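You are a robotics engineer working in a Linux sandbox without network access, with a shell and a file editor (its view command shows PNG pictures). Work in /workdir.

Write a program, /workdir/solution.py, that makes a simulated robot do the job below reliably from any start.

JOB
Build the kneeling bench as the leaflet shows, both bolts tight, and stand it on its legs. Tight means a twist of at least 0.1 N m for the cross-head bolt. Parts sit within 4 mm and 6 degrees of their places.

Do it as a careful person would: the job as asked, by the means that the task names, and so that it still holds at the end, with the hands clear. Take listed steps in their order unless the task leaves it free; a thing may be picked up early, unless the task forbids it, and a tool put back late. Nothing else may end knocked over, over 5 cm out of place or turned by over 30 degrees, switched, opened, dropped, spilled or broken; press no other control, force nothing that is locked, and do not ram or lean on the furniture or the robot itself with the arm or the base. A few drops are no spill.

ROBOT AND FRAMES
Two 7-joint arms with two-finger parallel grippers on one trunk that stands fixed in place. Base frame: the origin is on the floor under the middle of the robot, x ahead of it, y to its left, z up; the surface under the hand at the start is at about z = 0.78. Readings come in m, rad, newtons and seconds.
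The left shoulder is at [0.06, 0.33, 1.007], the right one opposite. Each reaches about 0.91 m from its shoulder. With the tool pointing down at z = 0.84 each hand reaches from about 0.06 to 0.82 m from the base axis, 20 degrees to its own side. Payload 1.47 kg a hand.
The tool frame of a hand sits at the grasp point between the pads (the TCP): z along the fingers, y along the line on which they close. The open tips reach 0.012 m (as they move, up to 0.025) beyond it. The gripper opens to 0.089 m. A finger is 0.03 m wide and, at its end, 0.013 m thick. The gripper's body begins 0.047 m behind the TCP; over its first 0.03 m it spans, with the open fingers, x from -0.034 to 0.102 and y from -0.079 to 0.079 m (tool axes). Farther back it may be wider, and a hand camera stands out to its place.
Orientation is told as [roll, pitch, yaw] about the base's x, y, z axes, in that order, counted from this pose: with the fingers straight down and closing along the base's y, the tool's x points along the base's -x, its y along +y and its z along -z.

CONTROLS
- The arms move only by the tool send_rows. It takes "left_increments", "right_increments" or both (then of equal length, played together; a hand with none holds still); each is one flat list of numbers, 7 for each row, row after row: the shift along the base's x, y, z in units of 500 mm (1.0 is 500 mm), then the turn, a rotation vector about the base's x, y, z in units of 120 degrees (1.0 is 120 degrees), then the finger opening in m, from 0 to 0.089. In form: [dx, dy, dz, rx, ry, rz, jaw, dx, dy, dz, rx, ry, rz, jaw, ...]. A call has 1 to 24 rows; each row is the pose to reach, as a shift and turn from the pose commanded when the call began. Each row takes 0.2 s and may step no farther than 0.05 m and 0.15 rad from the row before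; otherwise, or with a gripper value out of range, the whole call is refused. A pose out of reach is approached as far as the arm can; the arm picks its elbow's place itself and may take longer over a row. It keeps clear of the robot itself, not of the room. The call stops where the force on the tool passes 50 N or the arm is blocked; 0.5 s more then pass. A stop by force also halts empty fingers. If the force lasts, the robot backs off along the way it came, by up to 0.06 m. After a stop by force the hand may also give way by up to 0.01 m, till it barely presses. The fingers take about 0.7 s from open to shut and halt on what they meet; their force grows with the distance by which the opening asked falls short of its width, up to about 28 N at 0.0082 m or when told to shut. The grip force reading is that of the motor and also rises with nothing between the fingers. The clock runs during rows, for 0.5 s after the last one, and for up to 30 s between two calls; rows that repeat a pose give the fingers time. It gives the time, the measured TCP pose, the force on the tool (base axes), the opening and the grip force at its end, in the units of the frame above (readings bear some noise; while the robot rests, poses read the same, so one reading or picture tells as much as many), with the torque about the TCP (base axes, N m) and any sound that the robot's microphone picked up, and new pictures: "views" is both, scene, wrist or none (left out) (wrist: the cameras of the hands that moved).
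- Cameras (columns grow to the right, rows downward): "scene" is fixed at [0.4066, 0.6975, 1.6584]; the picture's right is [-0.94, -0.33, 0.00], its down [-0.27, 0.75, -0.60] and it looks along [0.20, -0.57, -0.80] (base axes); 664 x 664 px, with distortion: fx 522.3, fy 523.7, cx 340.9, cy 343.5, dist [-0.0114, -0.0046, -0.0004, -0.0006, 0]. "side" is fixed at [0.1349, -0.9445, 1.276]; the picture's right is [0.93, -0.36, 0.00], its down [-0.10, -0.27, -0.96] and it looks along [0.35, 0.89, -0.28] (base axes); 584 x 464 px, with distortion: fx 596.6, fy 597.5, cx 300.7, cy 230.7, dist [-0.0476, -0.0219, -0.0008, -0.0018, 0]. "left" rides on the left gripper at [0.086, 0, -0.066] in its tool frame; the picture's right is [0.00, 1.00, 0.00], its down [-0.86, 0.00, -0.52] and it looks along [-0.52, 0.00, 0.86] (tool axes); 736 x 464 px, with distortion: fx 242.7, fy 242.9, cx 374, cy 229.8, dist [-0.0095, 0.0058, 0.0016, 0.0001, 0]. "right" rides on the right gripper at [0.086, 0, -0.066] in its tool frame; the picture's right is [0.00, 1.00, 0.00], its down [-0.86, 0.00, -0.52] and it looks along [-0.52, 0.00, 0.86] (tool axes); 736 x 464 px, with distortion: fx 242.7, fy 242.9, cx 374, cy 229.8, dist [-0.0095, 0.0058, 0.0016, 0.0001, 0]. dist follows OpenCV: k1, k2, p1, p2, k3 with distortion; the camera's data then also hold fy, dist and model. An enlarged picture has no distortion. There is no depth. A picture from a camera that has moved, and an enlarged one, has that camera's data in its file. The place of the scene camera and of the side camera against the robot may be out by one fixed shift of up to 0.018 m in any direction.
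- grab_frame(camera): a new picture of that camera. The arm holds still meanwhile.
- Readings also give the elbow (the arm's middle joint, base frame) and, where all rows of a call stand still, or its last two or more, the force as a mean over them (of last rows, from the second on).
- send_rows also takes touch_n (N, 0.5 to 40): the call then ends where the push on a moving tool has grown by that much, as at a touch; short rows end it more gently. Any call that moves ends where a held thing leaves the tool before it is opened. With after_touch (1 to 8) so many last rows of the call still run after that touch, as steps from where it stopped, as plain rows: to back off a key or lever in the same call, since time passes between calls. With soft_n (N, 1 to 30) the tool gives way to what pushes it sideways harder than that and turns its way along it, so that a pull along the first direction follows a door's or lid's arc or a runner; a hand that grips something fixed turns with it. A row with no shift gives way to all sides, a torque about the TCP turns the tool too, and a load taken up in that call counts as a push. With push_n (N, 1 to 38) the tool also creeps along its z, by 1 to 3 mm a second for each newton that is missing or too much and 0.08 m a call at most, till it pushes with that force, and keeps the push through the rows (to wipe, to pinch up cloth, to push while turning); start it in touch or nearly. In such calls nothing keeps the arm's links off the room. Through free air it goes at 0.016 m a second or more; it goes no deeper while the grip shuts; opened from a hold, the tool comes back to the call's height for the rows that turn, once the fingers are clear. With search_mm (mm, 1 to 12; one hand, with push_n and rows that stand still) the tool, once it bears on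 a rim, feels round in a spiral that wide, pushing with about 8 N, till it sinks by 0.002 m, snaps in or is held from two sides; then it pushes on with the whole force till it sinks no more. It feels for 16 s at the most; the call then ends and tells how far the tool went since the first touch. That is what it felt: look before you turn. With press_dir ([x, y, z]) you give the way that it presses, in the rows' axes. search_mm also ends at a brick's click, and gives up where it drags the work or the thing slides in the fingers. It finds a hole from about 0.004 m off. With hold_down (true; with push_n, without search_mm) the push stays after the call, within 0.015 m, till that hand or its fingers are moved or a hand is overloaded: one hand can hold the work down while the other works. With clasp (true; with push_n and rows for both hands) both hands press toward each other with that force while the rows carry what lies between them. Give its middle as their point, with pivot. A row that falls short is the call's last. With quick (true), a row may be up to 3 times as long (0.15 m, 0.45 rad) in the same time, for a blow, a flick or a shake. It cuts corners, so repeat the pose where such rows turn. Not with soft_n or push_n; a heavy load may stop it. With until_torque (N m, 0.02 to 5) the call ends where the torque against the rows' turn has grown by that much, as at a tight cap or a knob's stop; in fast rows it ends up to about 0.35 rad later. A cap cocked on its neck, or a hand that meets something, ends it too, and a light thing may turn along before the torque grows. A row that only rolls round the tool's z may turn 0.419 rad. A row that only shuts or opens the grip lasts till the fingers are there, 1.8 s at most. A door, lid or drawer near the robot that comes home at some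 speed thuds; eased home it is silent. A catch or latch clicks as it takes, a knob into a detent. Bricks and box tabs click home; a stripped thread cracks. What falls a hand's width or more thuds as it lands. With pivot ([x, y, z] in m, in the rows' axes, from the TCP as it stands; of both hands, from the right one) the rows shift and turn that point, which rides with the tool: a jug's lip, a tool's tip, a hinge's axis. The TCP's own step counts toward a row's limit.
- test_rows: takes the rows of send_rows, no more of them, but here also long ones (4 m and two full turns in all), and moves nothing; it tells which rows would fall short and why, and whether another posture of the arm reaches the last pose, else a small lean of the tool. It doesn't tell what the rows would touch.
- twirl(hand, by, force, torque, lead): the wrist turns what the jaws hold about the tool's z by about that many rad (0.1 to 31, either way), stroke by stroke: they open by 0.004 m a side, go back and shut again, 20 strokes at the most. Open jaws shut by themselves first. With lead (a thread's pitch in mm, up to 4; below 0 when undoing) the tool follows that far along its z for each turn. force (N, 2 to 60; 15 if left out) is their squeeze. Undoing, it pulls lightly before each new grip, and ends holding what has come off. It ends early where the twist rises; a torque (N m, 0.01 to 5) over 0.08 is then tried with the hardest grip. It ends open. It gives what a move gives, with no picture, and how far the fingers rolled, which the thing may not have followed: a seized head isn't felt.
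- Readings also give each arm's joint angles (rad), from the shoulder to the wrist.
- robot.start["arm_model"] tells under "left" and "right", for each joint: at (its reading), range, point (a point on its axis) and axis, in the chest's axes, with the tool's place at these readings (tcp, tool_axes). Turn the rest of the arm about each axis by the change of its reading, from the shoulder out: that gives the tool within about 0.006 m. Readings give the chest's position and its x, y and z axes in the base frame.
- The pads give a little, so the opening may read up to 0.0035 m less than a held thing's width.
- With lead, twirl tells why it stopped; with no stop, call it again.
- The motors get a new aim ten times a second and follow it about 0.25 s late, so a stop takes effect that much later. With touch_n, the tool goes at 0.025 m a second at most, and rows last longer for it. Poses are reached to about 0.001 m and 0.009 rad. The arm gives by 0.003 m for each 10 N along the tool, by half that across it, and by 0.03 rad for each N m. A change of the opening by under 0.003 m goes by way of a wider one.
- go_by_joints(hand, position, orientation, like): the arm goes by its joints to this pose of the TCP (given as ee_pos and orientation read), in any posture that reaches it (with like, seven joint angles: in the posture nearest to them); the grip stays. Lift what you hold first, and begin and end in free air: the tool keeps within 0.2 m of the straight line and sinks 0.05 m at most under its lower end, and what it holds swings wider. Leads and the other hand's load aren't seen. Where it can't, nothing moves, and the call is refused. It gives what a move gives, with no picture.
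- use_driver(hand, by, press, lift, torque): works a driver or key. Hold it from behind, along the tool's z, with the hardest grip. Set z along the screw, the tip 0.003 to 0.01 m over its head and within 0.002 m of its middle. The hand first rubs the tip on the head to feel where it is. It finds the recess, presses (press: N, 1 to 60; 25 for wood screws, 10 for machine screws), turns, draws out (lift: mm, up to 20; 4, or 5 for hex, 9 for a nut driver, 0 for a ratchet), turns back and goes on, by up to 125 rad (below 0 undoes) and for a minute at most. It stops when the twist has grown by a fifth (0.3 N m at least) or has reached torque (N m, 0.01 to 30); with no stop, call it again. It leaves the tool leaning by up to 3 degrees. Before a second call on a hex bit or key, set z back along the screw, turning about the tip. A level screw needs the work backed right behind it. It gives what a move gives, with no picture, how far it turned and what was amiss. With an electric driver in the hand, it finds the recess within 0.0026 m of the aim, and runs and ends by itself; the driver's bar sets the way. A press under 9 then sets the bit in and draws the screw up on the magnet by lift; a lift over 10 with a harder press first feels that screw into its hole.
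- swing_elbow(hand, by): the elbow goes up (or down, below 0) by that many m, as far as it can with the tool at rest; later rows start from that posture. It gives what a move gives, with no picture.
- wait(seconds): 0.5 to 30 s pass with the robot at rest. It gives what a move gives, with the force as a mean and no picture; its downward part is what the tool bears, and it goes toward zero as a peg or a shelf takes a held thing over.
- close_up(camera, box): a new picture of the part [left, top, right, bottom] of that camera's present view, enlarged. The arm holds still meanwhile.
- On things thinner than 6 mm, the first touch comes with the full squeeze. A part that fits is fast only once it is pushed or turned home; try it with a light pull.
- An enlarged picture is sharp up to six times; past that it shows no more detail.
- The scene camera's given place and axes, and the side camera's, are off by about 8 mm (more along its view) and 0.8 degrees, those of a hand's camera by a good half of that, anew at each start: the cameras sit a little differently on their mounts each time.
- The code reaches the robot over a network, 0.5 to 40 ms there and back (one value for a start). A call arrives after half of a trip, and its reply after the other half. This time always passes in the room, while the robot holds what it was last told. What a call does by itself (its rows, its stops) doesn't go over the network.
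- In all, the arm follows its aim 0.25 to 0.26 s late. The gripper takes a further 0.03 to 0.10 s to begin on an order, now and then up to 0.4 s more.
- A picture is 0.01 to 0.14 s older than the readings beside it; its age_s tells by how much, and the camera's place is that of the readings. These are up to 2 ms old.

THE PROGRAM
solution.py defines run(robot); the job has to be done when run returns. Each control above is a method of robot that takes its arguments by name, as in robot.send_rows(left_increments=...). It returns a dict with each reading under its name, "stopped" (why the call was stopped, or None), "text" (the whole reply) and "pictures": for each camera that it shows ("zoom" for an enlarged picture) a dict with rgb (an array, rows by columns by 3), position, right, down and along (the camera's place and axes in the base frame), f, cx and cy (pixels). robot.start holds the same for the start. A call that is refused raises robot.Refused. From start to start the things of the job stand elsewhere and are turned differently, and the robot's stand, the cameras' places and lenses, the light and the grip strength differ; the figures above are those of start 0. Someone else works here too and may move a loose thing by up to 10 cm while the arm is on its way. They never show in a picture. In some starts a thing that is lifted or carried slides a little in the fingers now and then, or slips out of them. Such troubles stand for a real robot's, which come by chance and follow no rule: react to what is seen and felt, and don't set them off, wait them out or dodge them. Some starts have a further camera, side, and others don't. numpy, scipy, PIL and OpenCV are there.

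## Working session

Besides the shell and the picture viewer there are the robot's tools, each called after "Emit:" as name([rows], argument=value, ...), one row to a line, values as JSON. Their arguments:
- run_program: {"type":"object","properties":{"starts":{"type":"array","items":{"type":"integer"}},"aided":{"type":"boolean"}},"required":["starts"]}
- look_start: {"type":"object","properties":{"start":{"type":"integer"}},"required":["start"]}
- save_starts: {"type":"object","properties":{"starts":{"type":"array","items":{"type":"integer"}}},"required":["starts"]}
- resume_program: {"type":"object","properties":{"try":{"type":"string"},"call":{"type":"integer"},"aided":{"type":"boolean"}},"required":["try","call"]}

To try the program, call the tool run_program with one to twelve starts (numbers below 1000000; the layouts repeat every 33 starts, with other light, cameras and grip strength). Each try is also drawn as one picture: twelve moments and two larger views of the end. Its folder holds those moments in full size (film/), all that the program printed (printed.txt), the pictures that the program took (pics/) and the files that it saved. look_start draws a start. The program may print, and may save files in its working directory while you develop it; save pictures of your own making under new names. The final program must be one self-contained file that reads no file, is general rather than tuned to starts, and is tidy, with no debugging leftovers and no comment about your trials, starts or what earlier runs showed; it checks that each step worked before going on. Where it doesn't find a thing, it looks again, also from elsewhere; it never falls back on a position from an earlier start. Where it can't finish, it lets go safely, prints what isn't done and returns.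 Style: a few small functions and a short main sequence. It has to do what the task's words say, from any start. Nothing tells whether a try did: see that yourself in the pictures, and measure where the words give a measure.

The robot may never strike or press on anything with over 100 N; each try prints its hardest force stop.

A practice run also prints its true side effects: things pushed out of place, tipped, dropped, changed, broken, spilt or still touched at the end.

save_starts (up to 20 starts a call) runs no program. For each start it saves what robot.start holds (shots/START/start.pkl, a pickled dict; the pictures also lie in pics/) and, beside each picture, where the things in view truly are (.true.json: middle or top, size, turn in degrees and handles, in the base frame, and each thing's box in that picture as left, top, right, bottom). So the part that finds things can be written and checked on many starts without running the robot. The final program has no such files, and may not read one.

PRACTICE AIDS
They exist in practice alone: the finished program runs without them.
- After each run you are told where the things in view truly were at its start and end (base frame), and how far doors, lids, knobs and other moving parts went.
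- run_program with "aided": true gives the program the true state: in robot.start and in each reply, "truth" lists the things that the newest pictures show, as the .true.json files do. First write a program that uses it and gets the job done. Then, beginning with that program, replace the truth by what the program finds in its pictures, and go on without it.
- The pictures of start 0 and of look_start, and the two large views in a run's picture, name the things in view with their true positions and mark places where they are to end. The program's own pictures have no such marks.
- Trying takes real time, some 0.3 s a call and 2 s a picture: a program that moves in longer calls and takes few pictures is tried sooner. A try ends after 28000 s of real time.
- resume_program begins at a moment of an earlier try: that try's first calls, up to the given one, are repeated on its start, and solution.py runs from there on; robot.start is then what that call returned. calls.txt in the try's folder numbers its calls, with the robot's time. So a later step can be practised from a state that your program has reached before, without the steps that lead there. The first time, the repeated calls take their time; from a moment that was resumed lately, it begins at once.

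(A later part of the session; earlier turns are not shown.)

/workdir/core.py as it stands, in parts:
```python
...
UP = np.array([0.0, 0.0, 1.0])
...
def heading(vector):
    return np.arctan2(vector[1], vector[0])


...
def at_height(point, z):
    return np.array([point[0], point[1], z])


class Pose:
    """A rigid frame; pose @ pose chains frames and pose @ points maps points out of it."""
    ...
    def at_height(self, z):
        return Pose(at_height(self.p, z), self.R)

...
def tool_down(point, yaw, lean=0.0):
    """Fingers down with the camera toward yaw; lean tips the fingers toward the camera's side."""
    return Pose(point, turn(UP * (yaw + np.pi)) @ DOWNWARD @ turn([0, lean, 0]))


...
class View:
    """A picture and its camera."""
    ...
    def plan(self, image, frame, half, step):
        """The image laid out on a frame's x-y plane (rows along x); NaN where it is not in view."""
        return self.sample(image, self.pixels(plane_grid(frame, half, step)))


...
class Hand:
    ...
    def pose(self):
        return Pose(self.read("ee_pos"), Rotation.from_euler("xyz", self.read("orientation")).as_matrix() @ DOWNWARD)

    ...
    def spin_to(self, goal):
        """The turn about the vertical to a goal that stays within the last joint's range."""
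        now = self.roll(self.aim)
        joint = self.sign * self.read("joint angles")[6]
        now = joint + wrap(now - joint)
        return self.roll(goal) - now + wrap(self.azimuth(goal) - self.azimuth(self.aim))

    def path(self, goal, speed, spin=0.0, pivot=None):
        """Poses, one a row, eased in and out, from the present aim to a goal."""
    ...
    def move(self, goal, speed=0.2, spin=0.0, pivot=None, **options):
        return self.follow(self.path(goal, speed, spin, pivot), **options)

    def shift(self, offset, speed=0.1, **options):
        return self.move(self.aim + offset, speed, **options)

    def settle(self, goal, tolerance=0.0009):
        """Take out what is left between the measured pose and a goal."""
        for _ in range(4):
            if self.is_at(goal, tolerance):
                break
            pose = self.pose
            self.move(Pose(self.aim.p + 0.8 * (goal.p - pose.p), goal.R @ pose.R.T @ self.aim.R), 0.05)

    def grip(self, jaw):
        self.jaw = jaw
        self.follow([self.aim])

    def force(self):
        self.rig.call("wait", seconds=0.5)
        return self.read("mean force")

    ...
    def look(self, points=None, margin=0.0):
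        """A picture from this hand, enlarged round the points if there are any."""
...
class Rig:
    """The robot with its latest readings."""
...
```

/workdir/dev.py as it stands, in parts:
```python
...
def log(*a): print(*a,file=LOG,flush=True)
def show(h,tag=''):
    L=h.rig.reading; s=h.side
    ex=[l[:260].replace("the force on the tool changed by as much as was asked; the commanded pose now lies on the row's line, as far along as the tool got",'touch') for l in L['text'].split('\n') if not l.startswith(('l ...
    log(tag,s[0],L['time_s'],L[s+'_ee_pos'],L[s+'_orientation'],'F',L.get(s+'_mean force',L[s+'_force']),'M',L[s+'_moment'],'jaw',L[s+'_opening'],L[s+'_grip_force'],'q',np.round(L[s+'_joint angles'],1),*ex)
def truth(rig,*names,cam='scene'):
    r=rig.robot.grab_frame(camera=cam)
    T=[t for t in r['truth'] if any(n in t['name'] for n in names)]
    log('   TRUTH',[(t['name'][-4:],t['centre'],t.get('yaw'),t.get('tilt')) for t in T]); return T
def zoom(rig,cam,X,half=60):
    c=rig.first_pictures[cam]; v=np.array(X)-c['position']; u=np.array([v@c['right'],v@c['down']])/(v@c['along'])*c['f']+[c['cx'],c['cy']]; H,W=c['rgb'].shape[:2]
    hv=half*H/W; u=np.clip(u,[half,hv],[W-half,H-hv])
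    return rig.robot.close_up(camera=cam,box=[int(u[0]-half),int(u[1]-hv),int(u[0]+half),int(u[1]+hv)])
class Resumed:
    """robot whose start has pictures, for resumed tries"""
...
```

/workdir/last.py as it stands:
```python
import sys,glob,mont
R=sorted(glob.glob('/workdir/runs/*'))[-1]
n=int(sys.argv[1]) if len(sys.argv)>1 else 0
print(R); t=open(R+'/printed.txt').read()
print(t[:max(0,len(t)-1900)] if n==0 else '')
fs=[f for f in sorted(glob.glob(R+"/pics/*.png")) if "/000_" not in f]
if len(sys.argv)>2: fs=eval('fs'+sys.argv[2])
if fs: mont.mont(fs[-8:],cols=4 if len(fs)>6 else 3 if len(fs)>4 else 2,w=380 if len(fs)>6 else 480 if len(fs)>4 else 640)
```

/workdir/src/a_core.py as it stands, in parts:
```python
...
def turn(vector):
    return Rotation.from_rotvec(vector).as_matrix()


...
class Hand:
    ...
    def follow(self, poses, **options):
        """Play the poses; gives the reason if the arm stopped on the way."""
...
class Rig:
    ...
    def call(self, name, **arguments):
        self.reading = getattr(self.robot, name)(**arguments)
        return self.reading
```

View /workdir/pics/m.png

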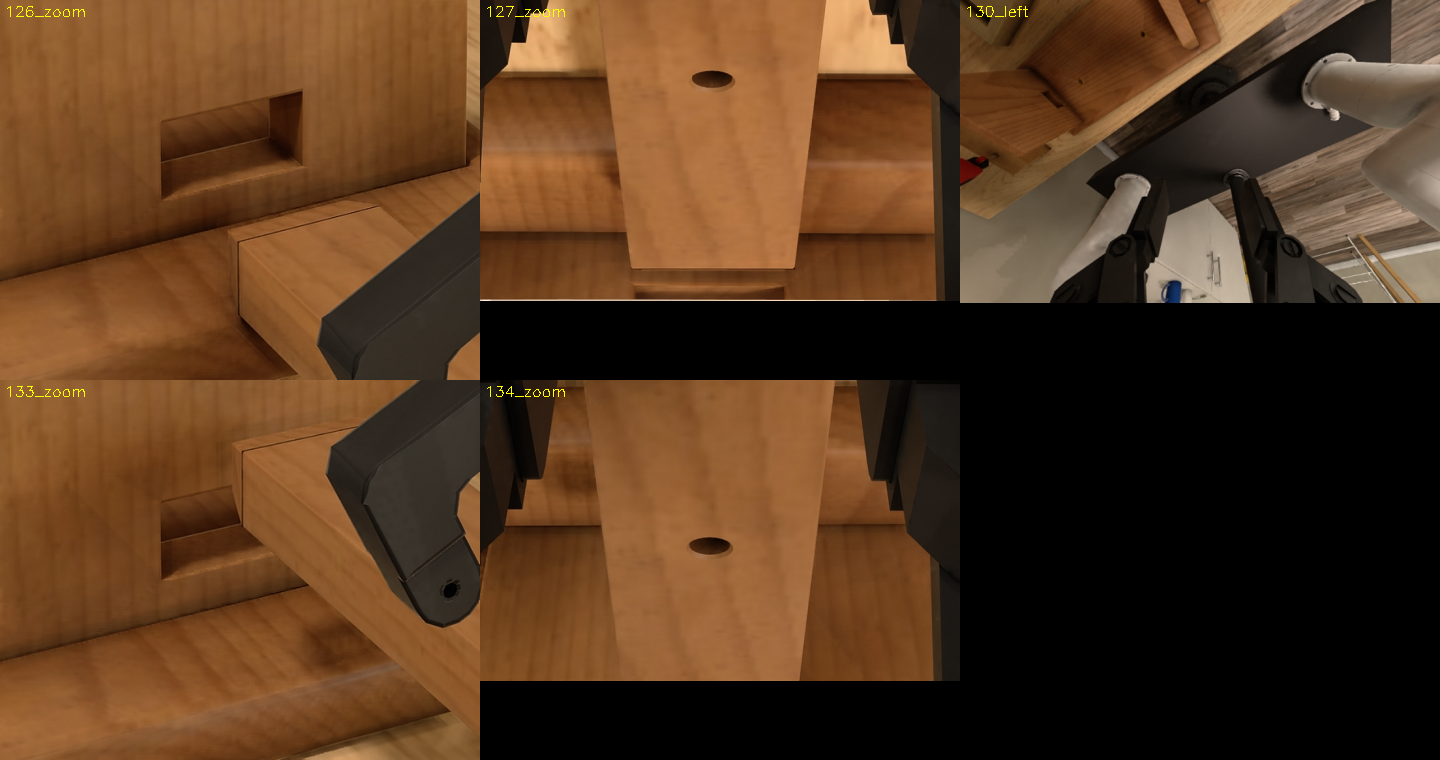

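```bash
cd /workdir && python - <<'E'
import json,pickle,cv2,numpy as np
from core import *
_,_,seat=pickle.load(open('runs/008_start6/state.pkl','rb'))
j=json.load(open('runs/010_start6/pics/126_zoom.json')); print(j)
E
```

```text
{'position': [0.0497, -0.6637, 1.1192], 'right': [0.856, -0.5169, 0.0], 'down': [-0.1103, -0.1827, -0.977], 'along': [0.505, 0.8363, -0.2134], 'f': 3454.5, 'cx': 400.2, 'cy': -633.3, 'age_s': 0.061}
```

```bash
cd /workdir && python - <<'E'
import json,pickle,cv2,numpy as np
from core import *
_,_,seat=pickle.load(open('runs/008_start6/state.pkl','rb'))
j=json.load(open('runs/010_start6/pics/126_zoom.json')); j={k:np.array(v) for k,v in j.items()}; j['rgb']=cv2.imread('runs/010_start6/pics/126_zoom.png')
v=View(j)
fr=seat@Pose([-.169,0,.02],np.array([[0,0,-1],[0,1,0],[1,0,0]]).T)
im=np.nan_to_num(v.plan(j['rgb'].astype(np.float32),fr,(.04,.075),.000125))*1.4
for k in range(0,im.shape[0],40): cv2.line(im,(0,k),(20,k),(255,255,255)); cv2.putText(im,str(k//8),(22,k+4),0,.4,(255,255,255))
for k in range(0,im.shape[1],80): cv2.line(im,(k,0),(k,20),(255,255,255)); cv2.putText(im,str(k//8),(k,32),0,.4,(255,255,255))
cv2.imwrite('pics/m.png',im)
E
```

```text
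[ WARN:0@0.782] global loadsave.cpp:1063 imwrite_ Unsupported depth image for selected encoder is fallbacked to CV_8U.
```

View /workdir/pics/m.png

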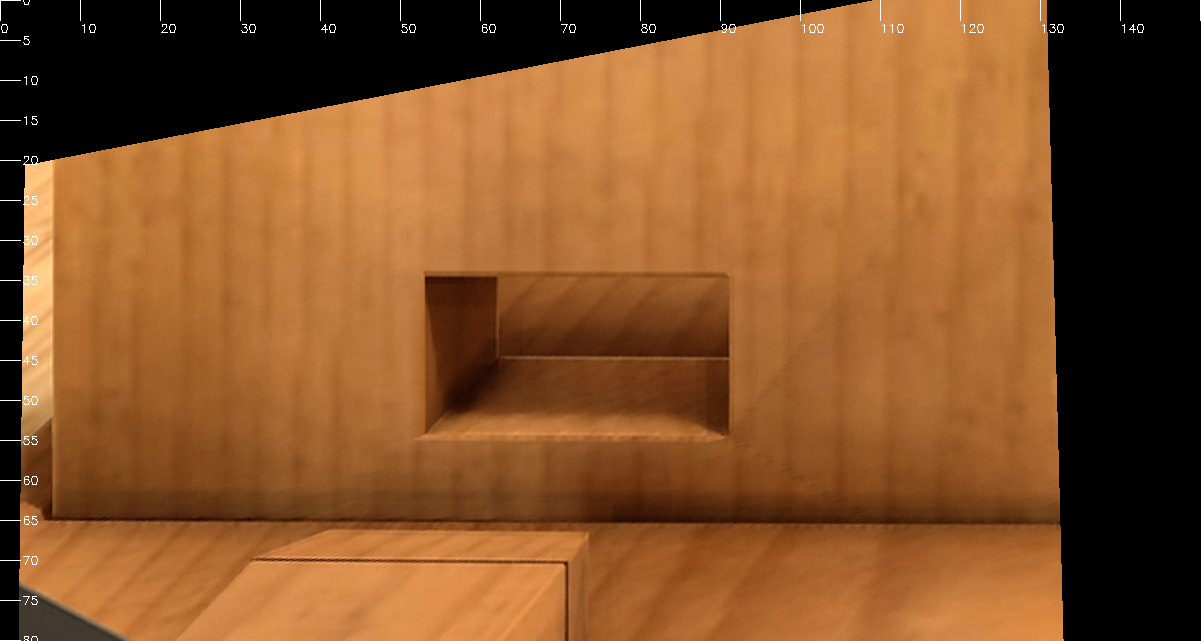

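```bash
cd /workdir && cat >> dev.py <<'E'
from core import *
def park(h):
    g=tool_down([.3,h.sign*.55,1.15],h.sign*1.0); h.move(h.aim.at_height(1.12)); h.move(g,spin=h.spin_to(g))
def go(h,g,z=1.05):
    h.move(h.aim.at_height(max(z,h.aim.p[2]))); h.move(g.at_height(z),spin=h.spin_to(g)); h.move(g+UP*.02,.15); h.move(g,.05); h.settle(g)
def resume6(robot):
    rig=Rig(Resumed(robot)); L,R=rig.hands['left'],rig.hands['right']
    L.fix,R.fix,seat=pickle.load(open('/workdir/runs/008_start6/state.pkl','rb'))
    return rig,L,R,seat
E
cat > solution.py <<'E'
import sys; sys.path.insert(0,'/workdir')
from dev import *
def run(robot):
    rig,L,R,seat=resume6(robot)
    ax=seat.x; yaw=heading(-ax); tp=lambda:truth(rig,'bench','locking')
    g=tool_down(seat@[-.055*.707,.04-.055*.707,.028],yaw+np.pi/4); R.jaw=.05; go(R,g); R.grip(0); show(R,'bar'); R.look()
    R.shift(UP*.02,.05); R.move(R.aim.at_height(1.01),.15)
    g=tool_down(seat@[-.169-.238-.006,0,.04],yaw)
    R.move(g.at_height(1.01),.15,spin=R.spin_to(g)); R.move(g+UP*.01,.1); R.move(g,.05); R.settle(g); show(R,'pre'); R.look(); tp(); log(R.force())
    zoom(rig,'side',seat@[-.17,0,.02],50)
    for k in range(4):
        R.shift(ax*.008,.02); log(k,R.force(),seat.inv@R.pose.p)
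    tp(); zoom(rig,'side',seat@[-.17,0,.02],50)
    if (seat.inv@np.array(truth(rig,'bench seat')[0]['centre']))[0]>.005: return
    for k in range(4):
        R.shift(ax*.042,.04); log(k,R.force(),seat.inv@R.pose.p)
    tp(); R.look()
    R.grip(.05); R.shift(UP*.03); tp()
    g=tool_down(seat@[-.035,0,.04],yaw); go(R,g); R.look(); R.grip(0)
    R.shift(ax*.11,.05); log(R.force())
    for k in range(3):
        R.shift(ax*.01,.02); log(k,R.force(),seat.inv@R.pose.p)
    R.look(); R.grip(.05); R.shift(UP*.03); R.look(); tp()
    g=tool_down(seat@[0,0,.04],yaw); R.move(g+UP*.03); R.move(g,.05); R.grip(0)
    t=[t for t in tp() if 'bar' in t['name']][0]; d=(seat.inv@np.array(t['centre']))[0]
    R.shift(-ax*d,.02); log(R.force()); R.grip(.05); R.shift(UP*.05); R.look(); tp()
E
```

```text
(no output)
```

Emit:
resume_program(try="runs/009_start6", call=80, aided=true)

```text
start 6: the program ran to its end; ended at 202 s after 71 calls; force stops 0; side effects: none; picture: runs/011_start6/film.png
truly, at the start (base frame, m): bench seat middle [0.366, 0.062, 0.79], turned -93.0 degrees; bench leg middle [0.576, 0.197, 0.881], turned -85.0 degrees; bench leg middle [0.582, 0.127, 0.881], turned 95.0 degrees; locking bar middle [0.634, 0.339, 0.789], turned 1.0 degrees; cross-head bolt middle [0.508, 0.0, 0.799], turned 33.0 degrees; cross-head bolt middle [0.651, 0.294, 0.799], turned 29.0 degrees; electric cross screwdriver middle [0.36, 0.415, 0.939], turned 1.0 degrees; cross screwdriver middle [0.443, 0.417, 0.881], turned 1.0 degrees; way bar (green end pushed in: it drives in; red: o middle [0.36, 0.411, 0.888], slid to 0.005 (shut -0.005, open 0.005); electric cross screwdriver shaft middle [0.359, 0.416, 0.835], turned to 0.0 degrees (shut 0.0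, open 360.0); tool block middle [0.402, 0.417, 0.815], turned 1.0 degrees; leg holder middle [0.581, 0.137, 0.795], turned -85.0 degrees
truly, at the end (base frame, m): bench seat middle [0.366, 0.062, 0.79], turned -93.0 degrees; bench leg middle [0.375, 0.222, 0.875], turned -93.0 degrees; bench leg middle [0.356, -0.097, 0.875], turned -93.0 degrees; locking bar middle [0.366, 0.062, 0.819], turned -93.0 degrees; cross-head bolt middle [0.508, 0.0, 0.799], turned 33.0 degrees; cross-head bolt middle [0.662, 0.275, 0.784], turned 29.0 degrees; leg holder middle [0.581, 0.137, 0.795], turned -85.0 degrees; electric cross screwdriver middle [0.36, 0.415, 0.939], turned 1.0 degrees; way bar (green end pushed in: it drives in; red: o middle [0.36, 0.411, 0.888], slid to 0.005 (shut -0.005, open 0.005); cross screwdriver middle [0.443, 0.417, 0.881], turned 1.0 degrees; electric cross screwdriver shaft middle [0.359, 0.416, 0.835], turned to 0.0 degrees (shut 0.0, open 360.0); tool block middle [0.402, 0.417, 0.815], turned 1.0 degrees; left prop table drawer middle [0.622, 0.288, 0.663], slid to 0.0 (shut 0.0, open 0.705)
truly, parts that move: way bar (green end pushed in: it drives in; red: o slides from -5 (shut) to 5 (open) mm: 5 at the start, 5 to 5 on the way, 5 at the end; electric cross screwdriver shaft turns from 0 (shut) to 360 (open) degrees: 0 at the start, 0 to 0 on the way, 0 at the end; left prop table drawer slides from 0 (shut) to 705 (open) mm: 0 at the start, 0 to 0 on the way, 0 at the end
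```

```bash
cd /workdir && cat $(ls -d runs/* | tail -1)/log.txt | cut -c1-330; sed -i "s/if \"\/000_\" not in f\]/if \"\/000_\" not in f and 'scene' not in f]/" last.py; python last.py 1
```

```text
bar r 133.9 [0.3626, 0.023, 0.8287] [0.004, 0.002, 2.294] F [0.31, -0.34, 0.13] M [0.02, 0.01, -0.03] jaw 0.0359 27.9 q [ 1.1  0.2 -0.2  2.2  0.1  0.7  1.7]
pre r 144.7 [0.3409, -0.3495, 0.8399] [0.0, 0.0, 1.513] F [0.5, -0.2, -0.4] M [-0.09, 0.02, 0.01] jaw 0.0359 27.9 q [ 0.6 -0.5 -0.7  2.8 -0.5  0.8  1.9]
   TRUTH [('seat', [0.366, 0.062, 0.79], -93.0, 0), (' leg', [0.374, 0.222, 0.875], -93.0, 0), (' leg', [0.356, -0.097, 0.875], -93.0, 0), (' bar', [0.344, -0.293, 0.82], -93.0, 0)]
[ 0.02 -0.06 -1.25]
0 [-0.11  0.03 -1.2 ] [-0.405  -0.0001  0.0404]
1 [ 0.1  -0.18 -0.97] [-0.3969  0.0002  0.0401]
2 [-0.02  0.3  -1.14] [-0.3896 -0.0006  0.0405]
3 [-0.08  0.22 -1.06] [-0.3816 -0.0006  0.0403]
   TRUTH [('seat', [0.366, 0.062, 0.79], -93.0, 0), (' leg', [0.374, 0.222, 0.875], -93.0, 0), (' leg', [0.356, -0.097, 0.875], -93.0, 0), (' bar', [0.347, -0.262, 0.821], -93.0, 0)]
   TRUTH [('seat', [0.366, 0.062, 0.79], -93.0, 0)]
0 [-0.04  0.07 -1.17] [-0.3389  0.0002  0.0402]
1 [-0.1   0.16 -1.08] [-0.2972 -0.0009  0.04  ]
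2 [ 0.   -0.12 -1.44] [-0.2553 -0.001   0.0404]
3 [ 0.02 -2.48 -2.67] [-0.2128  0.0004  0.0401]
   TRUTH [('seat', [0.366, 0.062, 0.79], -93.0, 0), (' leg', [0.374, 0.222, 0.875], -93.0, 0), (' leg', [0.357, -0.091, 0.875], -93.0, 5), (' bar', [0.356, -0.094, 0.82], -93.0, 0)]
   TRUTH [('seat', [0.366, 0.062, 0.79], -93.0, 0), (' leg', [0.374, 0.222, 0.875], -93.0, 0), (' leg', [0.357, -0.092, 0.875], -93.0, 4), (' bar', [0.356, -0.093, 0.819], -93.0, 3)]
[ 0.23 -0.03 -0.29]
0 [ 0.02 -0.01  0.18] [0.0846 0.0002 0.0395]
1 [-0.03  0.24  0.08] [0.0943 0.     0.0396]
2 [-0.2  -0.81  2.24] [ 0.1053 -0.0002  0.0409]
   TRUTH [('seat', [0.366, 0.062, 0.79], -93.0, 0), (' leg', [0.375, 0.226, 0.875], -93.0, 3), (' leg', [0.356, -0.097, 0.875], -93.0, 0), (' bar', [0.365, 0.046, 0.819], -93.0, 0)]
   TRUTH [('seat', [0.366, 0.062, 0.79], -93.0, 0), (' leg', [0.375, 0.222, 0.875], -93.0, 0), (' leg', [0.356, -0.097, 0.875], -93.0, 0), (' bar', [0.365, 0.046, 0.819], -93.0, 0)]
[0.   0.57 2.23]
   TRUTH [('seat', [0.366, 0.062, 0.79], -93.0, 0), (' leg', [0.375, 0.222, 0.875], -93.0, 0), (' leg', [0.356, -0.097, 0.875], -93.0, 0), (' bar', [0.366, 0.062, 0.819], -93.0, 0)]
/workdir/runs/011_start6
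```

View /workdir/pics/m.png

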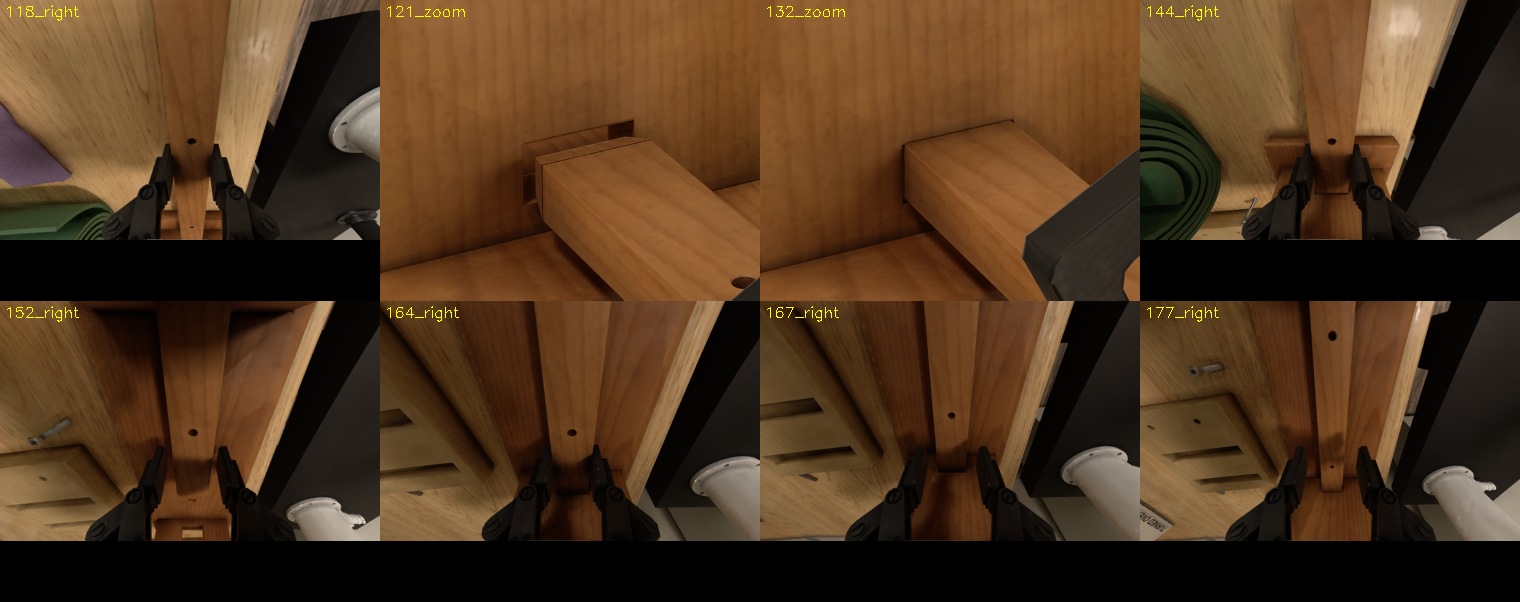

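```bash
cd /workdir && tail -2 runs/011_start6/calls.txt; cat > solution.py <<'E'
import sys; sys.path.insert(0,'/workdir')
from dev import *
def run(robot):
    rig,L,R,seat=resume6(robot)
    ax=seat.x; yaw=heading(-ax); tp=lambda:truth(rig,'bolt','locking','seat')
    B=np.array([.508,0,.818])
    g=tool_down(B+UP*(.0245-.007),heading(seat.y)+2.2); R.jaw=.03; go(R,g); R.look(B-UP*.02,.03); R.grip(0); show(R,'bolt'); R.look(B-UP*.02,.03)
    R.shift(UP*.06,.05); R.look(R.pose@[0,0,.035],.03); R.move(R.aim.at_height(1.03),.15)
    H=seat@[-.085,0,.028]
    g=tool_down(H+UP*(.039+.0245-.007+.004),heading(ax))
    R.move(g.at_height(1.03),.15,spin=R.spin_to(g)); R.move(g+UP*.01,.1); R.move(g,.05); R.settle(g); show(R,'pre'); R.look(H,.03); tp()
    R.shift(-UP*.036,.02,touch_n=4); show(R,'in'); log(R.force()); R.look(H,.03); tp()
    R.grip(.022); R.look(H,.03); T=tp()
    top=[t for t in T if 'bolt' in t['name'] and t['centre'][2]>.8][0]['foot_top_z'][1]
    g=R.aim.at_height(top+.0245-.0035); R.move(g,.03); 
    for k in range(4):
        r=rig.call('twirl',hand='right',by=20.,force=15.,torque=.15,lead=1.); show(R,'twirl'); R.aim=R.pose; R.jaw=R.opening;  R.look(H,.03); tp()
        if r['stopped']: break
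E
```

```text
150 201.7 s grab_frame
151 201.7 s grab_frame
```

Emit:
resume_program(try="runs/011_start6", call=151, aided=true)

```text
start 6: the program ran to its end; ended at 335 s after 34 calls; force stops 0; side effects: kb leg1 is still touched; picture: runs/012_start6/film.png
truly, at the start (base frame, m): bench seat middle [0.366, 0.062, 0.79], turned -93.0 degrees; bench leg middle [0.576, 0.197, 0.881], turned -85.0 degrees; bench leg middle [0.582, 0.127, 0.881], turned 95.0 degrees; locking bar middle [0.634, 0.339, 0.789], turned 1.0 degrees; cross-head bolt middle [0.508, 0.0, 0.799], turned 33.0 degrees; cross-head bolt middle [0.651, 0.294, 0.799], turned 29.0 degrees; electric cross screwdriver middle [0.36, 0.415, 0.939], turned 1.0 degrees; cross screwdriver middle [0.443, 0.417, 0.881], turned 1.0 degrees; way bar (green end pushed in: it drives in; red: o middle [0.36, 0.411, 0.888], slid to 0.005 (shut -0.005, open 0.005); electric cross screwdriver shaft middle [0.359, 0.416, 0.835], turned to 0.0 degrees (shut 0.0, open 360.0); tool block middle [0.402, 0.417, 0.815], turned 1.0 degrees; leg holder middle [0.581, 0.137, 0.795], turned -85.0 degrees
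truly, at the end (base frame, m): bench seat middle [0.386, 0.063, 0.79], turned -114.0 degrees; bench leg middle [0.453, 0.208, 0.875], turned -114.0 degrees; bench leg middle [0.317, -0.088, 0.875], turned -114.0 degrees; locking bar middle [0.386, 0.063, 0.82], turned -115.0 degrees; cross-head bolt middle [0.351, -0.015, 0.816], turned 16.0 degrees; cross-head bolt middle [0.662, 0.275, 0.784], turned 29.0 degrees; electric cross screwdriver middle [0.36, 0.415, 0.939], turned 1.0 degrees; way bar (green end pushed in: it drives in; red: o middle [0.36, 0.411, 0.888], slid to 0.005 (shut -0.005, open 0.005); leg holder middle [0.617, 0.119, 0.795], turned -95.0 degrees; cross screwdriver middle [0.443, 0.417, 0.881], turned 1.0 degrees; electric cross screwdriver shaft middle [0.359, 0.416, 0.835], turned to 0.0 degrees (shut 0.0, open 360.0); tool block middle [0.402, 0.417, 0.815], turned 1.0 degrees; flaxseed eye pillow middle [0.576, -0.375, 0.792]
truly, parts that move: way bar (green end pushed in: it drives in; red: o slides from -5 (shut) to 5 (open) mm: 5 at the start, 5 to 5 on the way, 5 at the end; electric cross screwdriver shaft turns from 0 (shut) to 360 (open) degrees: 0 at the start, 0 to 0 on the way, 0 at the end; left prop table drawer slides from 0 (shut) to 705 (open) mm: 0 at the start, 0 to 0 on the way, 0 at the end
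```

```bash
cd /workdir && cat $(ls -d runs/* | tail -1)/log.txt | cut -c1-600; python last.py 1
```

```text
bolt r 210.5 [0.5076, -0.0, 0.8355] [-0.002, 0.0, 2.139] F [-0.02, -0.18, -0.12] M [0.0, 0.01, -0.03] jaw 0.0109 27.8 q [ 0.8  0.4 -0.2  1.9  0.1  0.9  1.5]
pre r 223.6 [0.3613, -0.0223, 0.889] [-0.003, 0.0, -1.628] F [-0.5, -0.9, 0.4] M [-0.01, -0.02, 0.01] jaw 0.0109 28.1 q [ 0.9 -0.  -0.1  2.3 -0.   0.9 -0.7]
   TRUTH [('seat', [0.366, 0.062, 0.79], -93.0, 0), (' bar', [0.366, 0.063, 0.819], -93.0, 0), ('bolt', [0.361, -0.022, 0.853], 177.0, 0), ('bolt', [0.662, 0.275, 0.784], 29.0, 85)]
in r 226.7 [0.3606, -0.0227, 0.8547] [0.005, 0.0, -1.628] F [-0.2, 0.3, 0.9] M [0.0, 0.0, 0.02] jaw 0.0109 28.1 q [ 0.9  0.  -0.1  2.4  0.   0.7 -0.7] stopped in row 12 (right hand): touch
[0.01 0.07 0.29]
   TRUTH [('seat', [0.366, 0.062, 0.79], -93.0, 0), (' bar', [0.366, 0.063, 0.819], -93.0, 0), ('bolt', [0.361, -0.023, 0.818], 177.0, 0), ('bolt', [0.662, 0.275, 0.784], 29.0, 85)]
   TRUTH [('seat', [0.366, 0.062, 0.79], -93.0, 0), (' bar', [0.366, 0.063, 0.819], -93.0, 0), ('bolt', [0.361, -0.023, 0.818], 177.0, 0), ('bolt', [0.662, 0.275, 0.784], 29.0, 85)]
twirl r 295.6 [0.358, -0.0229, 0.8572] [0.014, 0.002, 2.185] F [0.26, -0.26, 0.07] M [0.0, -0.02, 0.04] jaw 0.0175 0.1 q [ 0.6  0.   0.2  2.3 -0.   0.8  1.8] fingers rolled: 14.451 strokes: 9
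   TRUTH [('seat', [0.389, 0.056, 0.79], -111.0, 0), (' bar', [0.39, 0.057, 0.819], -111.0, 0), ('bolt', [0.358, -0.023, 0.816], 35.0, 0), ('bolt', [0.662, 0.275, 0.784], 29.0, 85)]
twirl r 335.0 [0.3553, -0.0236, 0.8557] [0.019, 0.009, 1.956] F [0.32, 0.12, 0.0] M [0.03, 0.08, 0.12] jaw 0.0888 0.0 q [ 0.6  0.   0.2  2.3 -0.   0.8  2. ] fingers rolled: 0.14 strokes: 2 stopped: the twist at the wrist rose to the torque asked for
   TRUTH [('seat', [0.386, 0.063, 0.79], -114.0, 0), (' bar', [0.386, 0.063, 0.82], -115.0, 0), ('bolt', [0.351, -0.015, 0.816], 16.0, 0), ('bolt', [0.662, 0.275, 0.784], 29.0, 85)]
/workdir/runs/012_start6
```

View /workdir/pics/m.png

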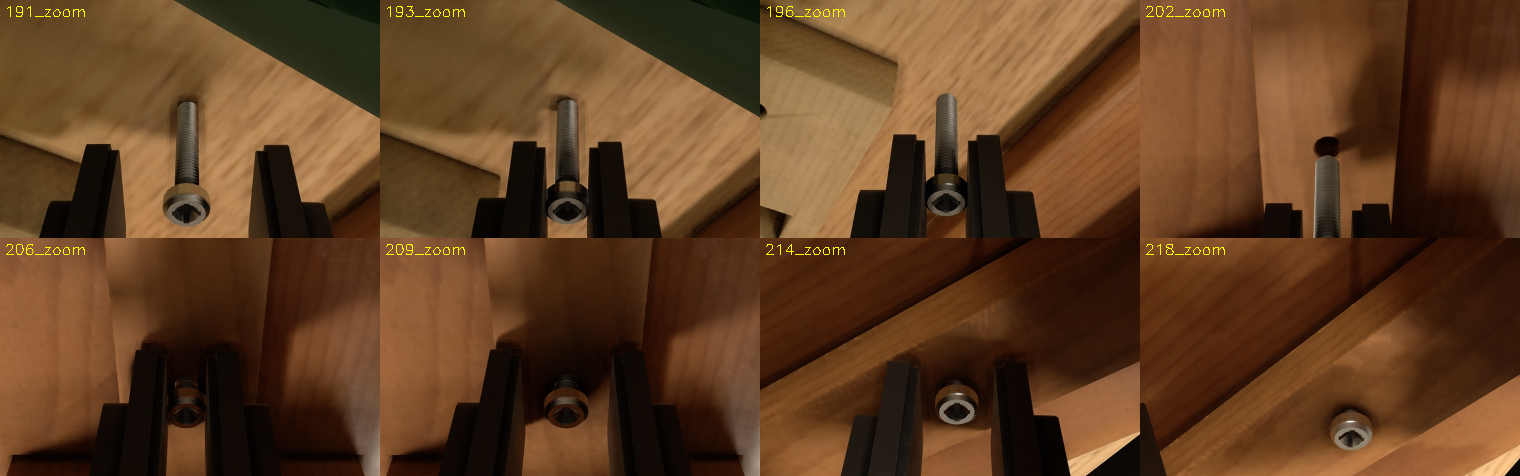

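```bash
cd /workdir && grep -n twirl -B6 runs/012_start6/calls.txt | head -9; cat > solution.py <<'E'
import sys; sys.path.insert(0,'/workdir')
from dev import *
def roll(h,angle,**o):
    n=int(np.ceil(abs(angle)/.4)); a=h.aim
    return h.follow([a@Pose(R=turn(UP*angle*(k+1)/n)) for k in range(n)],**o)
def run(robot):
    rig,L,R,seat=resume6(robot)
    ax=seat.x; yaw=heading(-ax); tp=lambda:truth(rig,'bolt','locking','seat')
    H=seat@[-.085,0,.028]; R.jaw=.02
    g=tool_down(H+UP*(.0245+.004),heading(ax)); R.move(g,.03); R.settle(g)
    roll(R,-1.4); show(R,'r')
    R.shift(-UP*.008,.01,touch_n=2); show(R,'touch'); log(R.force())
    g=tool_down(H+UP*(.0245+.001),heading(ax)+1.4); R.move(g,.03); R.settle(g,.0005); log(R.force()); show(R,'at')
    for k in range(18):
        R.grip(0); show(R,'grip'); s=roll(R,2.8,until_torque=.16); show(R,'roll')
        if s or k>11:
            for _ in range(3): R.force(); show(R,'   w')
        R.grip(.02); 
        if k%3==0 or s: tp(); R.look(H,.02)
        if s: break
        R.aim=g@Pose(R=turn(UP*2.8)); roll(R,-2.8)
    R.shift(UP*.25)
    shots=[]
    c=rig.first_pictures['side']
    P=np.array([.36,-.3,1.0]); a=heading(P-c['position'])
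    for y,j in ((a-np.pi/2,.02),(a,.02),(a,.089),(a,.05)):
        R.jaw=j; g=tool_down(P,y); R.move(g,spin=R.spin_to(g)); R.grip(j)
        shots.append((R.pose,j,zoom(rig,'side',P+UP*.13,290)['pictures']['zoom']))
    pickle.dump(shots,open('shots.pkl','wb'))
E
```

```text
174-174 227.7 s close_up
175-175 227.8 s grab_frame
176-176 228.9 s send_rows
177-177 228.9 s close_up
178-178 229.0 s grab_frame
179-179 229.7 s send_rows
180:180 295.6 s twirl
181-181 295.6 s close_up
182-182 295.7 s grab_frame
```

Emit:
resume_program(try="runs/012_start6", call=178, aided=true)

```text
start 6: the program ran to its end; ended at 353 s after 109 calls; force stops 0; side effects: none; picture: runs/013_start6/film.png
truly, at the start (base frame, m): bench seat middle [0.366, 0.062, 0.79], turned -93.0 degrees; bench leg middle [0.576, 0.197, 0.881], turned -85.0 degrees; bench leg middle [0.582, 0.127, 0.881], turned 95.0 degrees; locking bar middle [0.634, 0.339, 0.789], turned 1.0 degrees; cross-head bolt middle [0.508, 0.0, 0.799], turned 33.0 degrees; cross-head bolt middle [0.651, 0.294, 0.799], turned 29.0 degrees; electric cross screwdriver middle [0.36, 0.415, 0.939], turned 1.0 degrees; cross screwdriver middle [0.443, 0.417, 0.881], turned 1.0 degrees; way bar (green end pushed in: it drives in; red: o middle [0.36, 0.411, 0.888], slid to 0.005 (shut -0.005, open 0.005); electric cross screwdriver shaft middle [0.359, 0.416, 0.835], turned to 0.0 degrees (shut 0.0, open 360.0); tool block middle [0.402, 0.417, 0.815], turned 1.0 degrees; leg holder middle [0.581, 0.137, 0.795], turned -85.0 degrees
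truly, at the end (base frame, m): bench seat middle [0.366, 0.063, 0.79], turned -93.0 degrees; bench leg middle [0.375, 0.222, 0.875], turned -93.0 degrees; bench leg middle [0.356, -0.097, 0.875], turned -93.0 degrees; locking bar middle [0.366, 0.064, 0.819], turned -93.0 degrees; cross-head bolt middle [0.36, -0.022, 0.812], turned -160.0 degrees; cross-head bolt middle [0.662, 0.275, 0.784], turned 29.0 degrees; electric cross screwdriver middle [0.36, 0.415, 0.939], turned 1.0 degrees; way bar (green end pushed in: it drives in; red: o middle [0.36, 0.411, 0.888], slid to 0.005 (shut -0.005, open 0.005); flaxseed eye pillow middle [0.576, -0.375, 0.792]; cross screwdriver middle [0.443, 0.417, 0.881], turned 1.0 degrees; electric cross screwdriver shaft middle [0.359, 0.416, 0.835], turned to 0.0 degrees (shut 0.0, open 360.0); tool block middle [0.402, 0.417, 0.815], turned 1.0 degrees
truly, parts that move: way bar (green end pushed in: it drives in; red: o slides from -5 (shut) to 5 (open) mm: 5 at the start, 5 to 5 on the way, 5 at the end; electric cross screwdriver shaft turns from 0 (shut) to 360 (open) degrees: 0 at the start, 0 to 0 on the way, 0 at the end; left prop table drawer slides from 0 (shut) to 705 (open) mm: 0 at the start, 0 to 0 on the way, 0 at the end
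```

```bash
cd /workdir && cat $(ls -d runs/* | tail -1)/log.txt | sed 's/ q \[[^]]*\]//; s/, (.bolt., \[0.662.*//' | cut -c1-230; python last.py 1
```

```text
r r 233.5 [0.361, -0.0232, 0.8565] [-0.007, -0.005, -0.232] F [-0.2, -0.3, -0.5] M [0.0, 0.0, 0.02] jaw 0.0196 0.0
touch r 235.1 [0.3615, -0.0231, 0.8534] [-0.007, -0.005, -0.232] F [0.4, -0.1, -0.3] M [0.03, 0.02, 0.04] jaw 0.0196 0.2 stopped in row 5 (right hand): touch
[-0.12  0.01  0.38]
[ 0.07 -0.2  -0.16]
at r 240.7 [0.3599, -0.0227, 0.8533] [-0.003, -0.002, -0.23] F [0.07, -0.2, -0.16] M [0.0, 0.04, 0.01] jaw 0.0196 0.1
grip r 241.7 [0.3599, -0.0226, 0.8533] [-0.003, -0.002, -0.23] F [0.09, -0.2, -0.02] M [0.0, 0.0, 0.01] jaw 0.0109 28.0
roll r 243.6 [0.3605, -0.0231, 0.8531] [0.003, 0.004, -3.026] F [-0.2, -0.3, 0.7] M [0.0, 0.0, -0.02] jaw 0.0104 28.2
   TRUTH [('seat', [0.365, 0.062, 0.79], -93.0, 0), (' bar', [0.366, 0.063, 0.819], -93.0, 0), ('bolt', [0.36, -0.023, 0.818], 19.0, 0)
grip r 247.4 [0.3602, -0.0227, 0.8539] [0.003, 0.003, -0.23] F [-0.11, -0.78, 0.11] M [-0.02, 0.0, 0.02] jaw 0.011 27.7
roll r 249.4 [0.3598, -0.0227, 0.8534] [0.007, 0.005, -3.032] F [0.5, 2.7, 0.5] M [0.02, 0.02, 0.03] jaw 0.011 27.8
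grip r 253.3 [0.3607, -0.0226, 0.8538] [0.007, 0.004, -0.229] F [-0.4, -0.48, -0.07] M [-0.07, -0.02, 0.0] jaw 0.0105 28.2
roll r 255.4 [0.3595, -0.0219, 0.8534] [0.009, 0.003, -3.032] F [-3.1, -0.6, 0.6] M [0.01, 0.02, 0.0] jaw 0.0105 27.3
grip r 259.2 [0.3607, -0.0226, 0.8537] [0.01, 0.002, -0.23] F [-0.17, 0.04, -0.22] M [-0.01, -0.03, -0.05] jaw 0.0108 27.9
roll r 261.1 [0.3596, -0.0223, 0.8533] [0.005, 0.005, -3.032] F [-3.0, -0.3, 0.0] M [-0.01, 0.0, 0.01] jaw 0.0108 27.6
   TRUTH [('seat', [0.365, 0.062, 0.79], -93.0, 0), (' bar', [0.366, 0.063, 0.819], -93.0, 0), ('bolt', [0.36, -0.022, 0.817], -103.0, 0)
grip r 265.0 [0.361, -0.0224, 0.8537] [0.007, 0.005, -0.229] F [-0.28, -0.31, 0.12] M [-0.06, 0.02, 0.02] jaw 0.0109 27.8
roll r 266.9 [0.3596, -0.0222, 0.8532] [0.005, 0.0, -3.032] F [-2.7, 3.7, -0.5] M [0.02, 0.03, 0.01] jaw 0.0109 28.2
grip r 270.8 [0.361, -0.0229, 0.8543] [0.007, 0.002, -0.229] F [0.35, 0.46, -0.02] M [0.01, 0.0, 0.0] jaw 0.0107 27.7
roll r 272.7 [0.3594, -0.0226, 0.8539] [0.003, 0.002, -3.032] F [-3.5, 1.7, 0.3] M [0.04, 0.04, 0.06] jaw 0.0107 28.3
grip r 276.5 [0.3604, -0.0231, 0.8543] [0.005, 0.003, -0.23] F [-1.33, -0.49, 0.77] M [0.0, 0.05, 0.02] jaw 0.0109 28.1
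roll r 278.4 [0.3599, -0.0227, 0.8537] [0.007, 0.001, -3.035] F [-0.4, 0.5, 1.1] M [0.01, 0.01, 0.01] jaw 0.0109 27.4
   TRUTH [('seat', [0.365, 0.062, 0.79], -93.0, 0), (' bar', [0.366, 0.063, 0.819], -93.0, 0), ('bolt', [0.36, -0.023, 0.815], 136.0, 0)
grip r 282.4 [0.3602, -0.0226, 0.8544] [0.007, 0.002, -0.228] F [-0.07, -0.59, 0.24] M [0.08, 0.01, -0.02] jaw 0.0108 28.0
roll r 284.3 [0.3599, -0.0223, 0.8539] [0.007, 0.003, -3.031] F [-2.0, 0.2, -0.1] M [0.02, 0.08, 0.01] jaw 0.0108 28.2
grip r 288.1 [0.3612, -0.0233, 0.8535] [0.009, 0.004, -0.234] F [0.4, 0.17, 0.0] M [0.0, -0.08, 0.01] jaw 0.0108 27.9
roll r 290.0 [0.3592, -0.0228, 0.8532] [0.007, 0.0, -3.032] F [-3.5, -0.5, 0.1] M [0.05, 0.03, 0.01] jaw 0.0108 27.7
grip r 293.9 [0.3607, -0.0228, 0.8538] [0.009, 0.006, -0.23] F [-0.22, 0.04, 0.11] M [0.03, 0.0, 0.01] jaw 0.0105 28.1
roll r 295.8 [0.3601, -0.0223, 0.8533] [0.007, 0.002, -3.03] F [-3.1, -0.2, 0.8] M [0.0, -0.01, 0.0] jaw 0.0105 28.2
   TRUTH [('seat', [0.365, 0.062, 0.79], -93.0, 0), (' bar', [0.366, 0.063, 0.819], -93.0, 0), ('bolt', [0.36, -0.023, 0.814], 15.0, 0)
grip r 299.7 [0.3605, -0.0226, 0.8539] [0.009, 0.004, -0.23] F [-0.35, -0.97, 0.82] M [0.03, 0.0, 0.01] jaw 0.0106 27.6
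roll r 301.6 [0.3602, -0.0223, 0.8535] [0.007, 0.0, -3.03] F [-2.2, -0.6, 0.6] M [0.01, 0.07, -0.03] jaw 0.0106 28.1
grip r 305.4 [0.3604, -0.0227, 0.8535] [0.01, 0.007, -0.229] F [0.16, -0.21, -0.01] M [-0.02, 0.02, -0.01] jaw 0.0105 27.8
roll r 307.3 [0.3602, -0.0225, 0.8531] [0.0, 0.004, -3.033] F [0.9, 3.1, 0.4] M [0.04, -0.02, 0.02] jaw 0.0105 27.8
grip r 311.1 [0.3598, -0.0229, 0.8538] [0.007, 0.004, -0.23] F [0.01, -0.19, 0.19] M [0.0, 0.02, 0.0] jaw 0.0104 28.1
roll r 313.0 [0.3605, -0.0226, 0.8533] [0.007, 0.004, -3.03] F [-0.2, -0.4, -0.2] M [-0.01, 0.01, -0.01] jaw 0.0104 27.8
   w r 314.1 [0.3605, -0.0226, 0.8533] [0.007, 0.004, -3.028] F [0.49, 0.01, 0.04] M [0.0, 0.0, -0.01] jaw 0.0104 28.1
   w r 315.1 [0.3605, -0.0226, 0.8533] [0.007, 0.004, -3.028] F [0.01, -0.2, 0.01] M [0.03, 0.04, 0.0] jaw 0.0104 27.2
   w r 316.1 [0.3605, -0.0226, 0.8533] [0.007, 0.004, -3.026] F [-0.17, -0.31, -0.11] M [0.02, 0.0, 0.02] jaw 0.0104 27.3
   TRUTH [('seat', [0.365, 0.062, 0.79], -93.0, 0), (' bar', [0.366, 0.063, 0.819], -93.0, 0), ('bolt', [0.36, -0.023, 0.813], -107.0, 0)
grip r 320.0 [0.3609, -0.023, 0.8537] [0.009, 0.004, -0.23] F [0.13, -0.2, 0.03] M [-0.02, 0.0, 0.01] jaw 0.0103 27.5
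roll r 322.3 [0.3606, -0.0225, 0.8533] [0.005, 0.002, -3.031] F [-0.1, -0.4, 0.8] M [-0.02, -0.02, 0.01] jaw 0.0103 28.2
   w r 323.3 [0.3606, -0.0225, 0.8532] [0.005, 0.002, -3.031] F [0.06, -0.31, -0.04] M [-0.01, -0.03, 0.02] jaw 0.0103 28.1
   w r 324.3 [0.3606, -0.0225, 0.8532] [0.005, 0.002, -3.03] F [0.14, -0.1, 0.1] M [0.0, 0.03, -0.01] jaw 0.0103 28.0
   w r 325.4 [0.3606, -0.0225, 0.8532] [0.005, 0.002, -3.03] F [0.43, -0.13, 0.18] M [0.01, 0.01, -0.04] jaw 0.0103 27.6
grip r 329.1 [0.3604, -0.0225, 0.8541] [0.005, 0.002, -0.23] F [-0.02, -0.24, 0.14] M [0.01, -0.02, -0.01] jaw 0.0105 27.4
roll r 330.4 [0.3617, -0.0222, 0.8562] [0.012, 0.003, -0.775] F [-0.1, -0.3, 0.6] M [-0.03, 0.0, 0.03] jaw 0.0002 20.8 stopped in row 2 (right hand): the held thing left the tool; the commanded pose is now the measured one
   w r 331.4 [0.3619, -0.0221, 0.8562] [0.012, 0.003, -0.775] F [0.01, 0.15, 0.51] M [0.02, 0.02, -0.02] jaw 0.0002 20.9
   w r 332.4 [0.3619, -0.0221, 0.8562] [0.012, 0.003, -0.775] F [0.21, -0.02, -0.02] M [-0.01, 0.01, 0.0] jaw 0.0002 20.6
   w r 333.4 [0.3619, -0.0221, 0.8562] [0.012, 0.003, -0.775] F [-0.16, -0.32, 0.32] M [0.0, 0.04, -0.01] jaw 0.0002 20.4
   TRUTH [('seat', [0.366, 0.063, 0.79], -93.0, 0), (' bar', [0.366, 0.064, 0.819], -93.0, 0), ('bolt', [0.36, -0.022, 0.812], -160.0, 0)
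/workdir/runs/013_start6
```

View /workdir/pics/m.png

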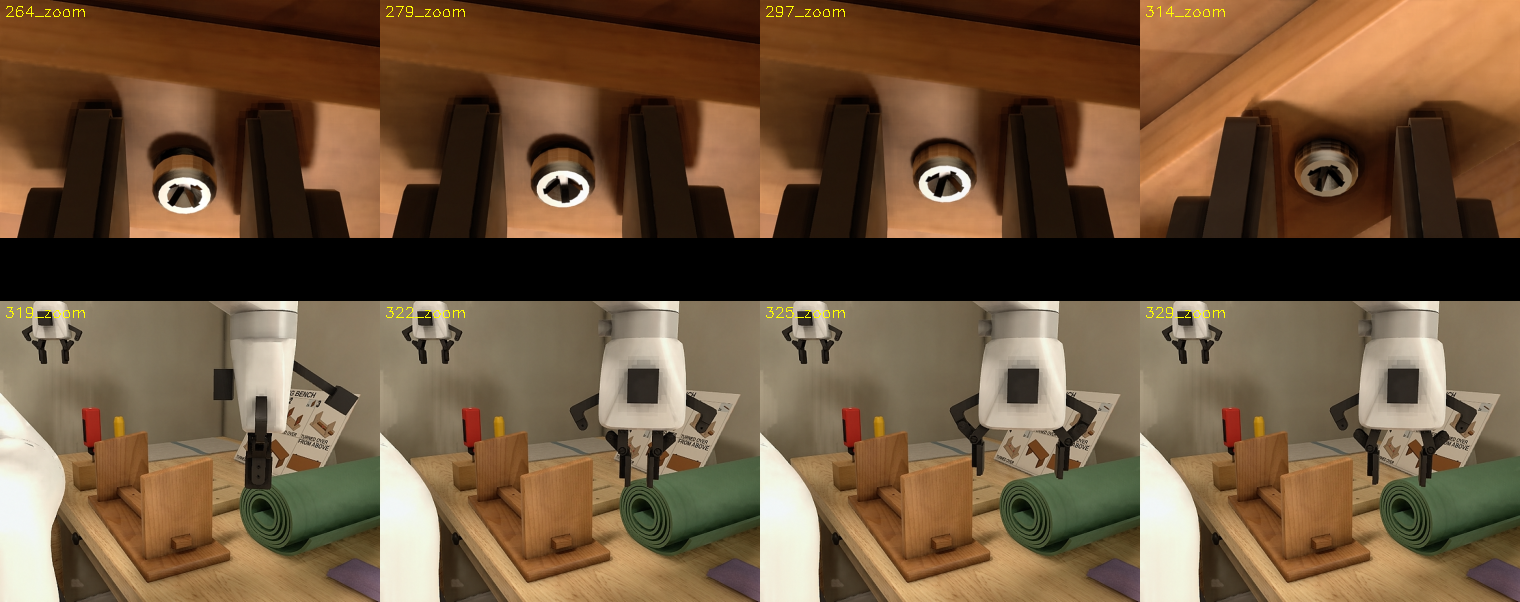

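```bash
cd /workdir && python - <<'E'
import pickle,cv2,numpy as np
from core import *
S=pickle.load(open('runs/013_start6/shots.pkl','rb')); out=[]
for k,(p,j,pic) in enumerate(S[:3]):
    v=View(pic)
    R=np.array([-p.z*-1, p.x if k==0 else p.y,UP]).T
    im=np.nan_to_num(v.plan(pic['rgb'].astype(np.float32),Pose(p.p-p.z*.07,R),(.11,.12),.0005))[...,::-1].astype(np.uint8).copy()
    for a in range(0,im.shape[0],40): cv2.line(im,(0,a),(480,a),(0,255,0)); cv2.putText(im,str(180-a//2),(2,a-2),0,.4,(0,255,255))
    for a in range(0,im.shape[1],40): cv2.line(im,(a,0),(a,440),(0,255,0)); cv2.putText(im,str(a//2-120),(a+2,12),0,.4,(0,255,255))
    out.append(im)
cv2.imwrite('pics/m.png',np.hstack(out))
E
grep -n "325.4\|329.1\|327\.\|328\.\|326\." runs/013_start6/calls.txt
```

```text
263:263 325.4 s wait
264:264 326.3 s send_rows
265:265 328.2 s send_rows
266:266 329.1 s send_rows
```

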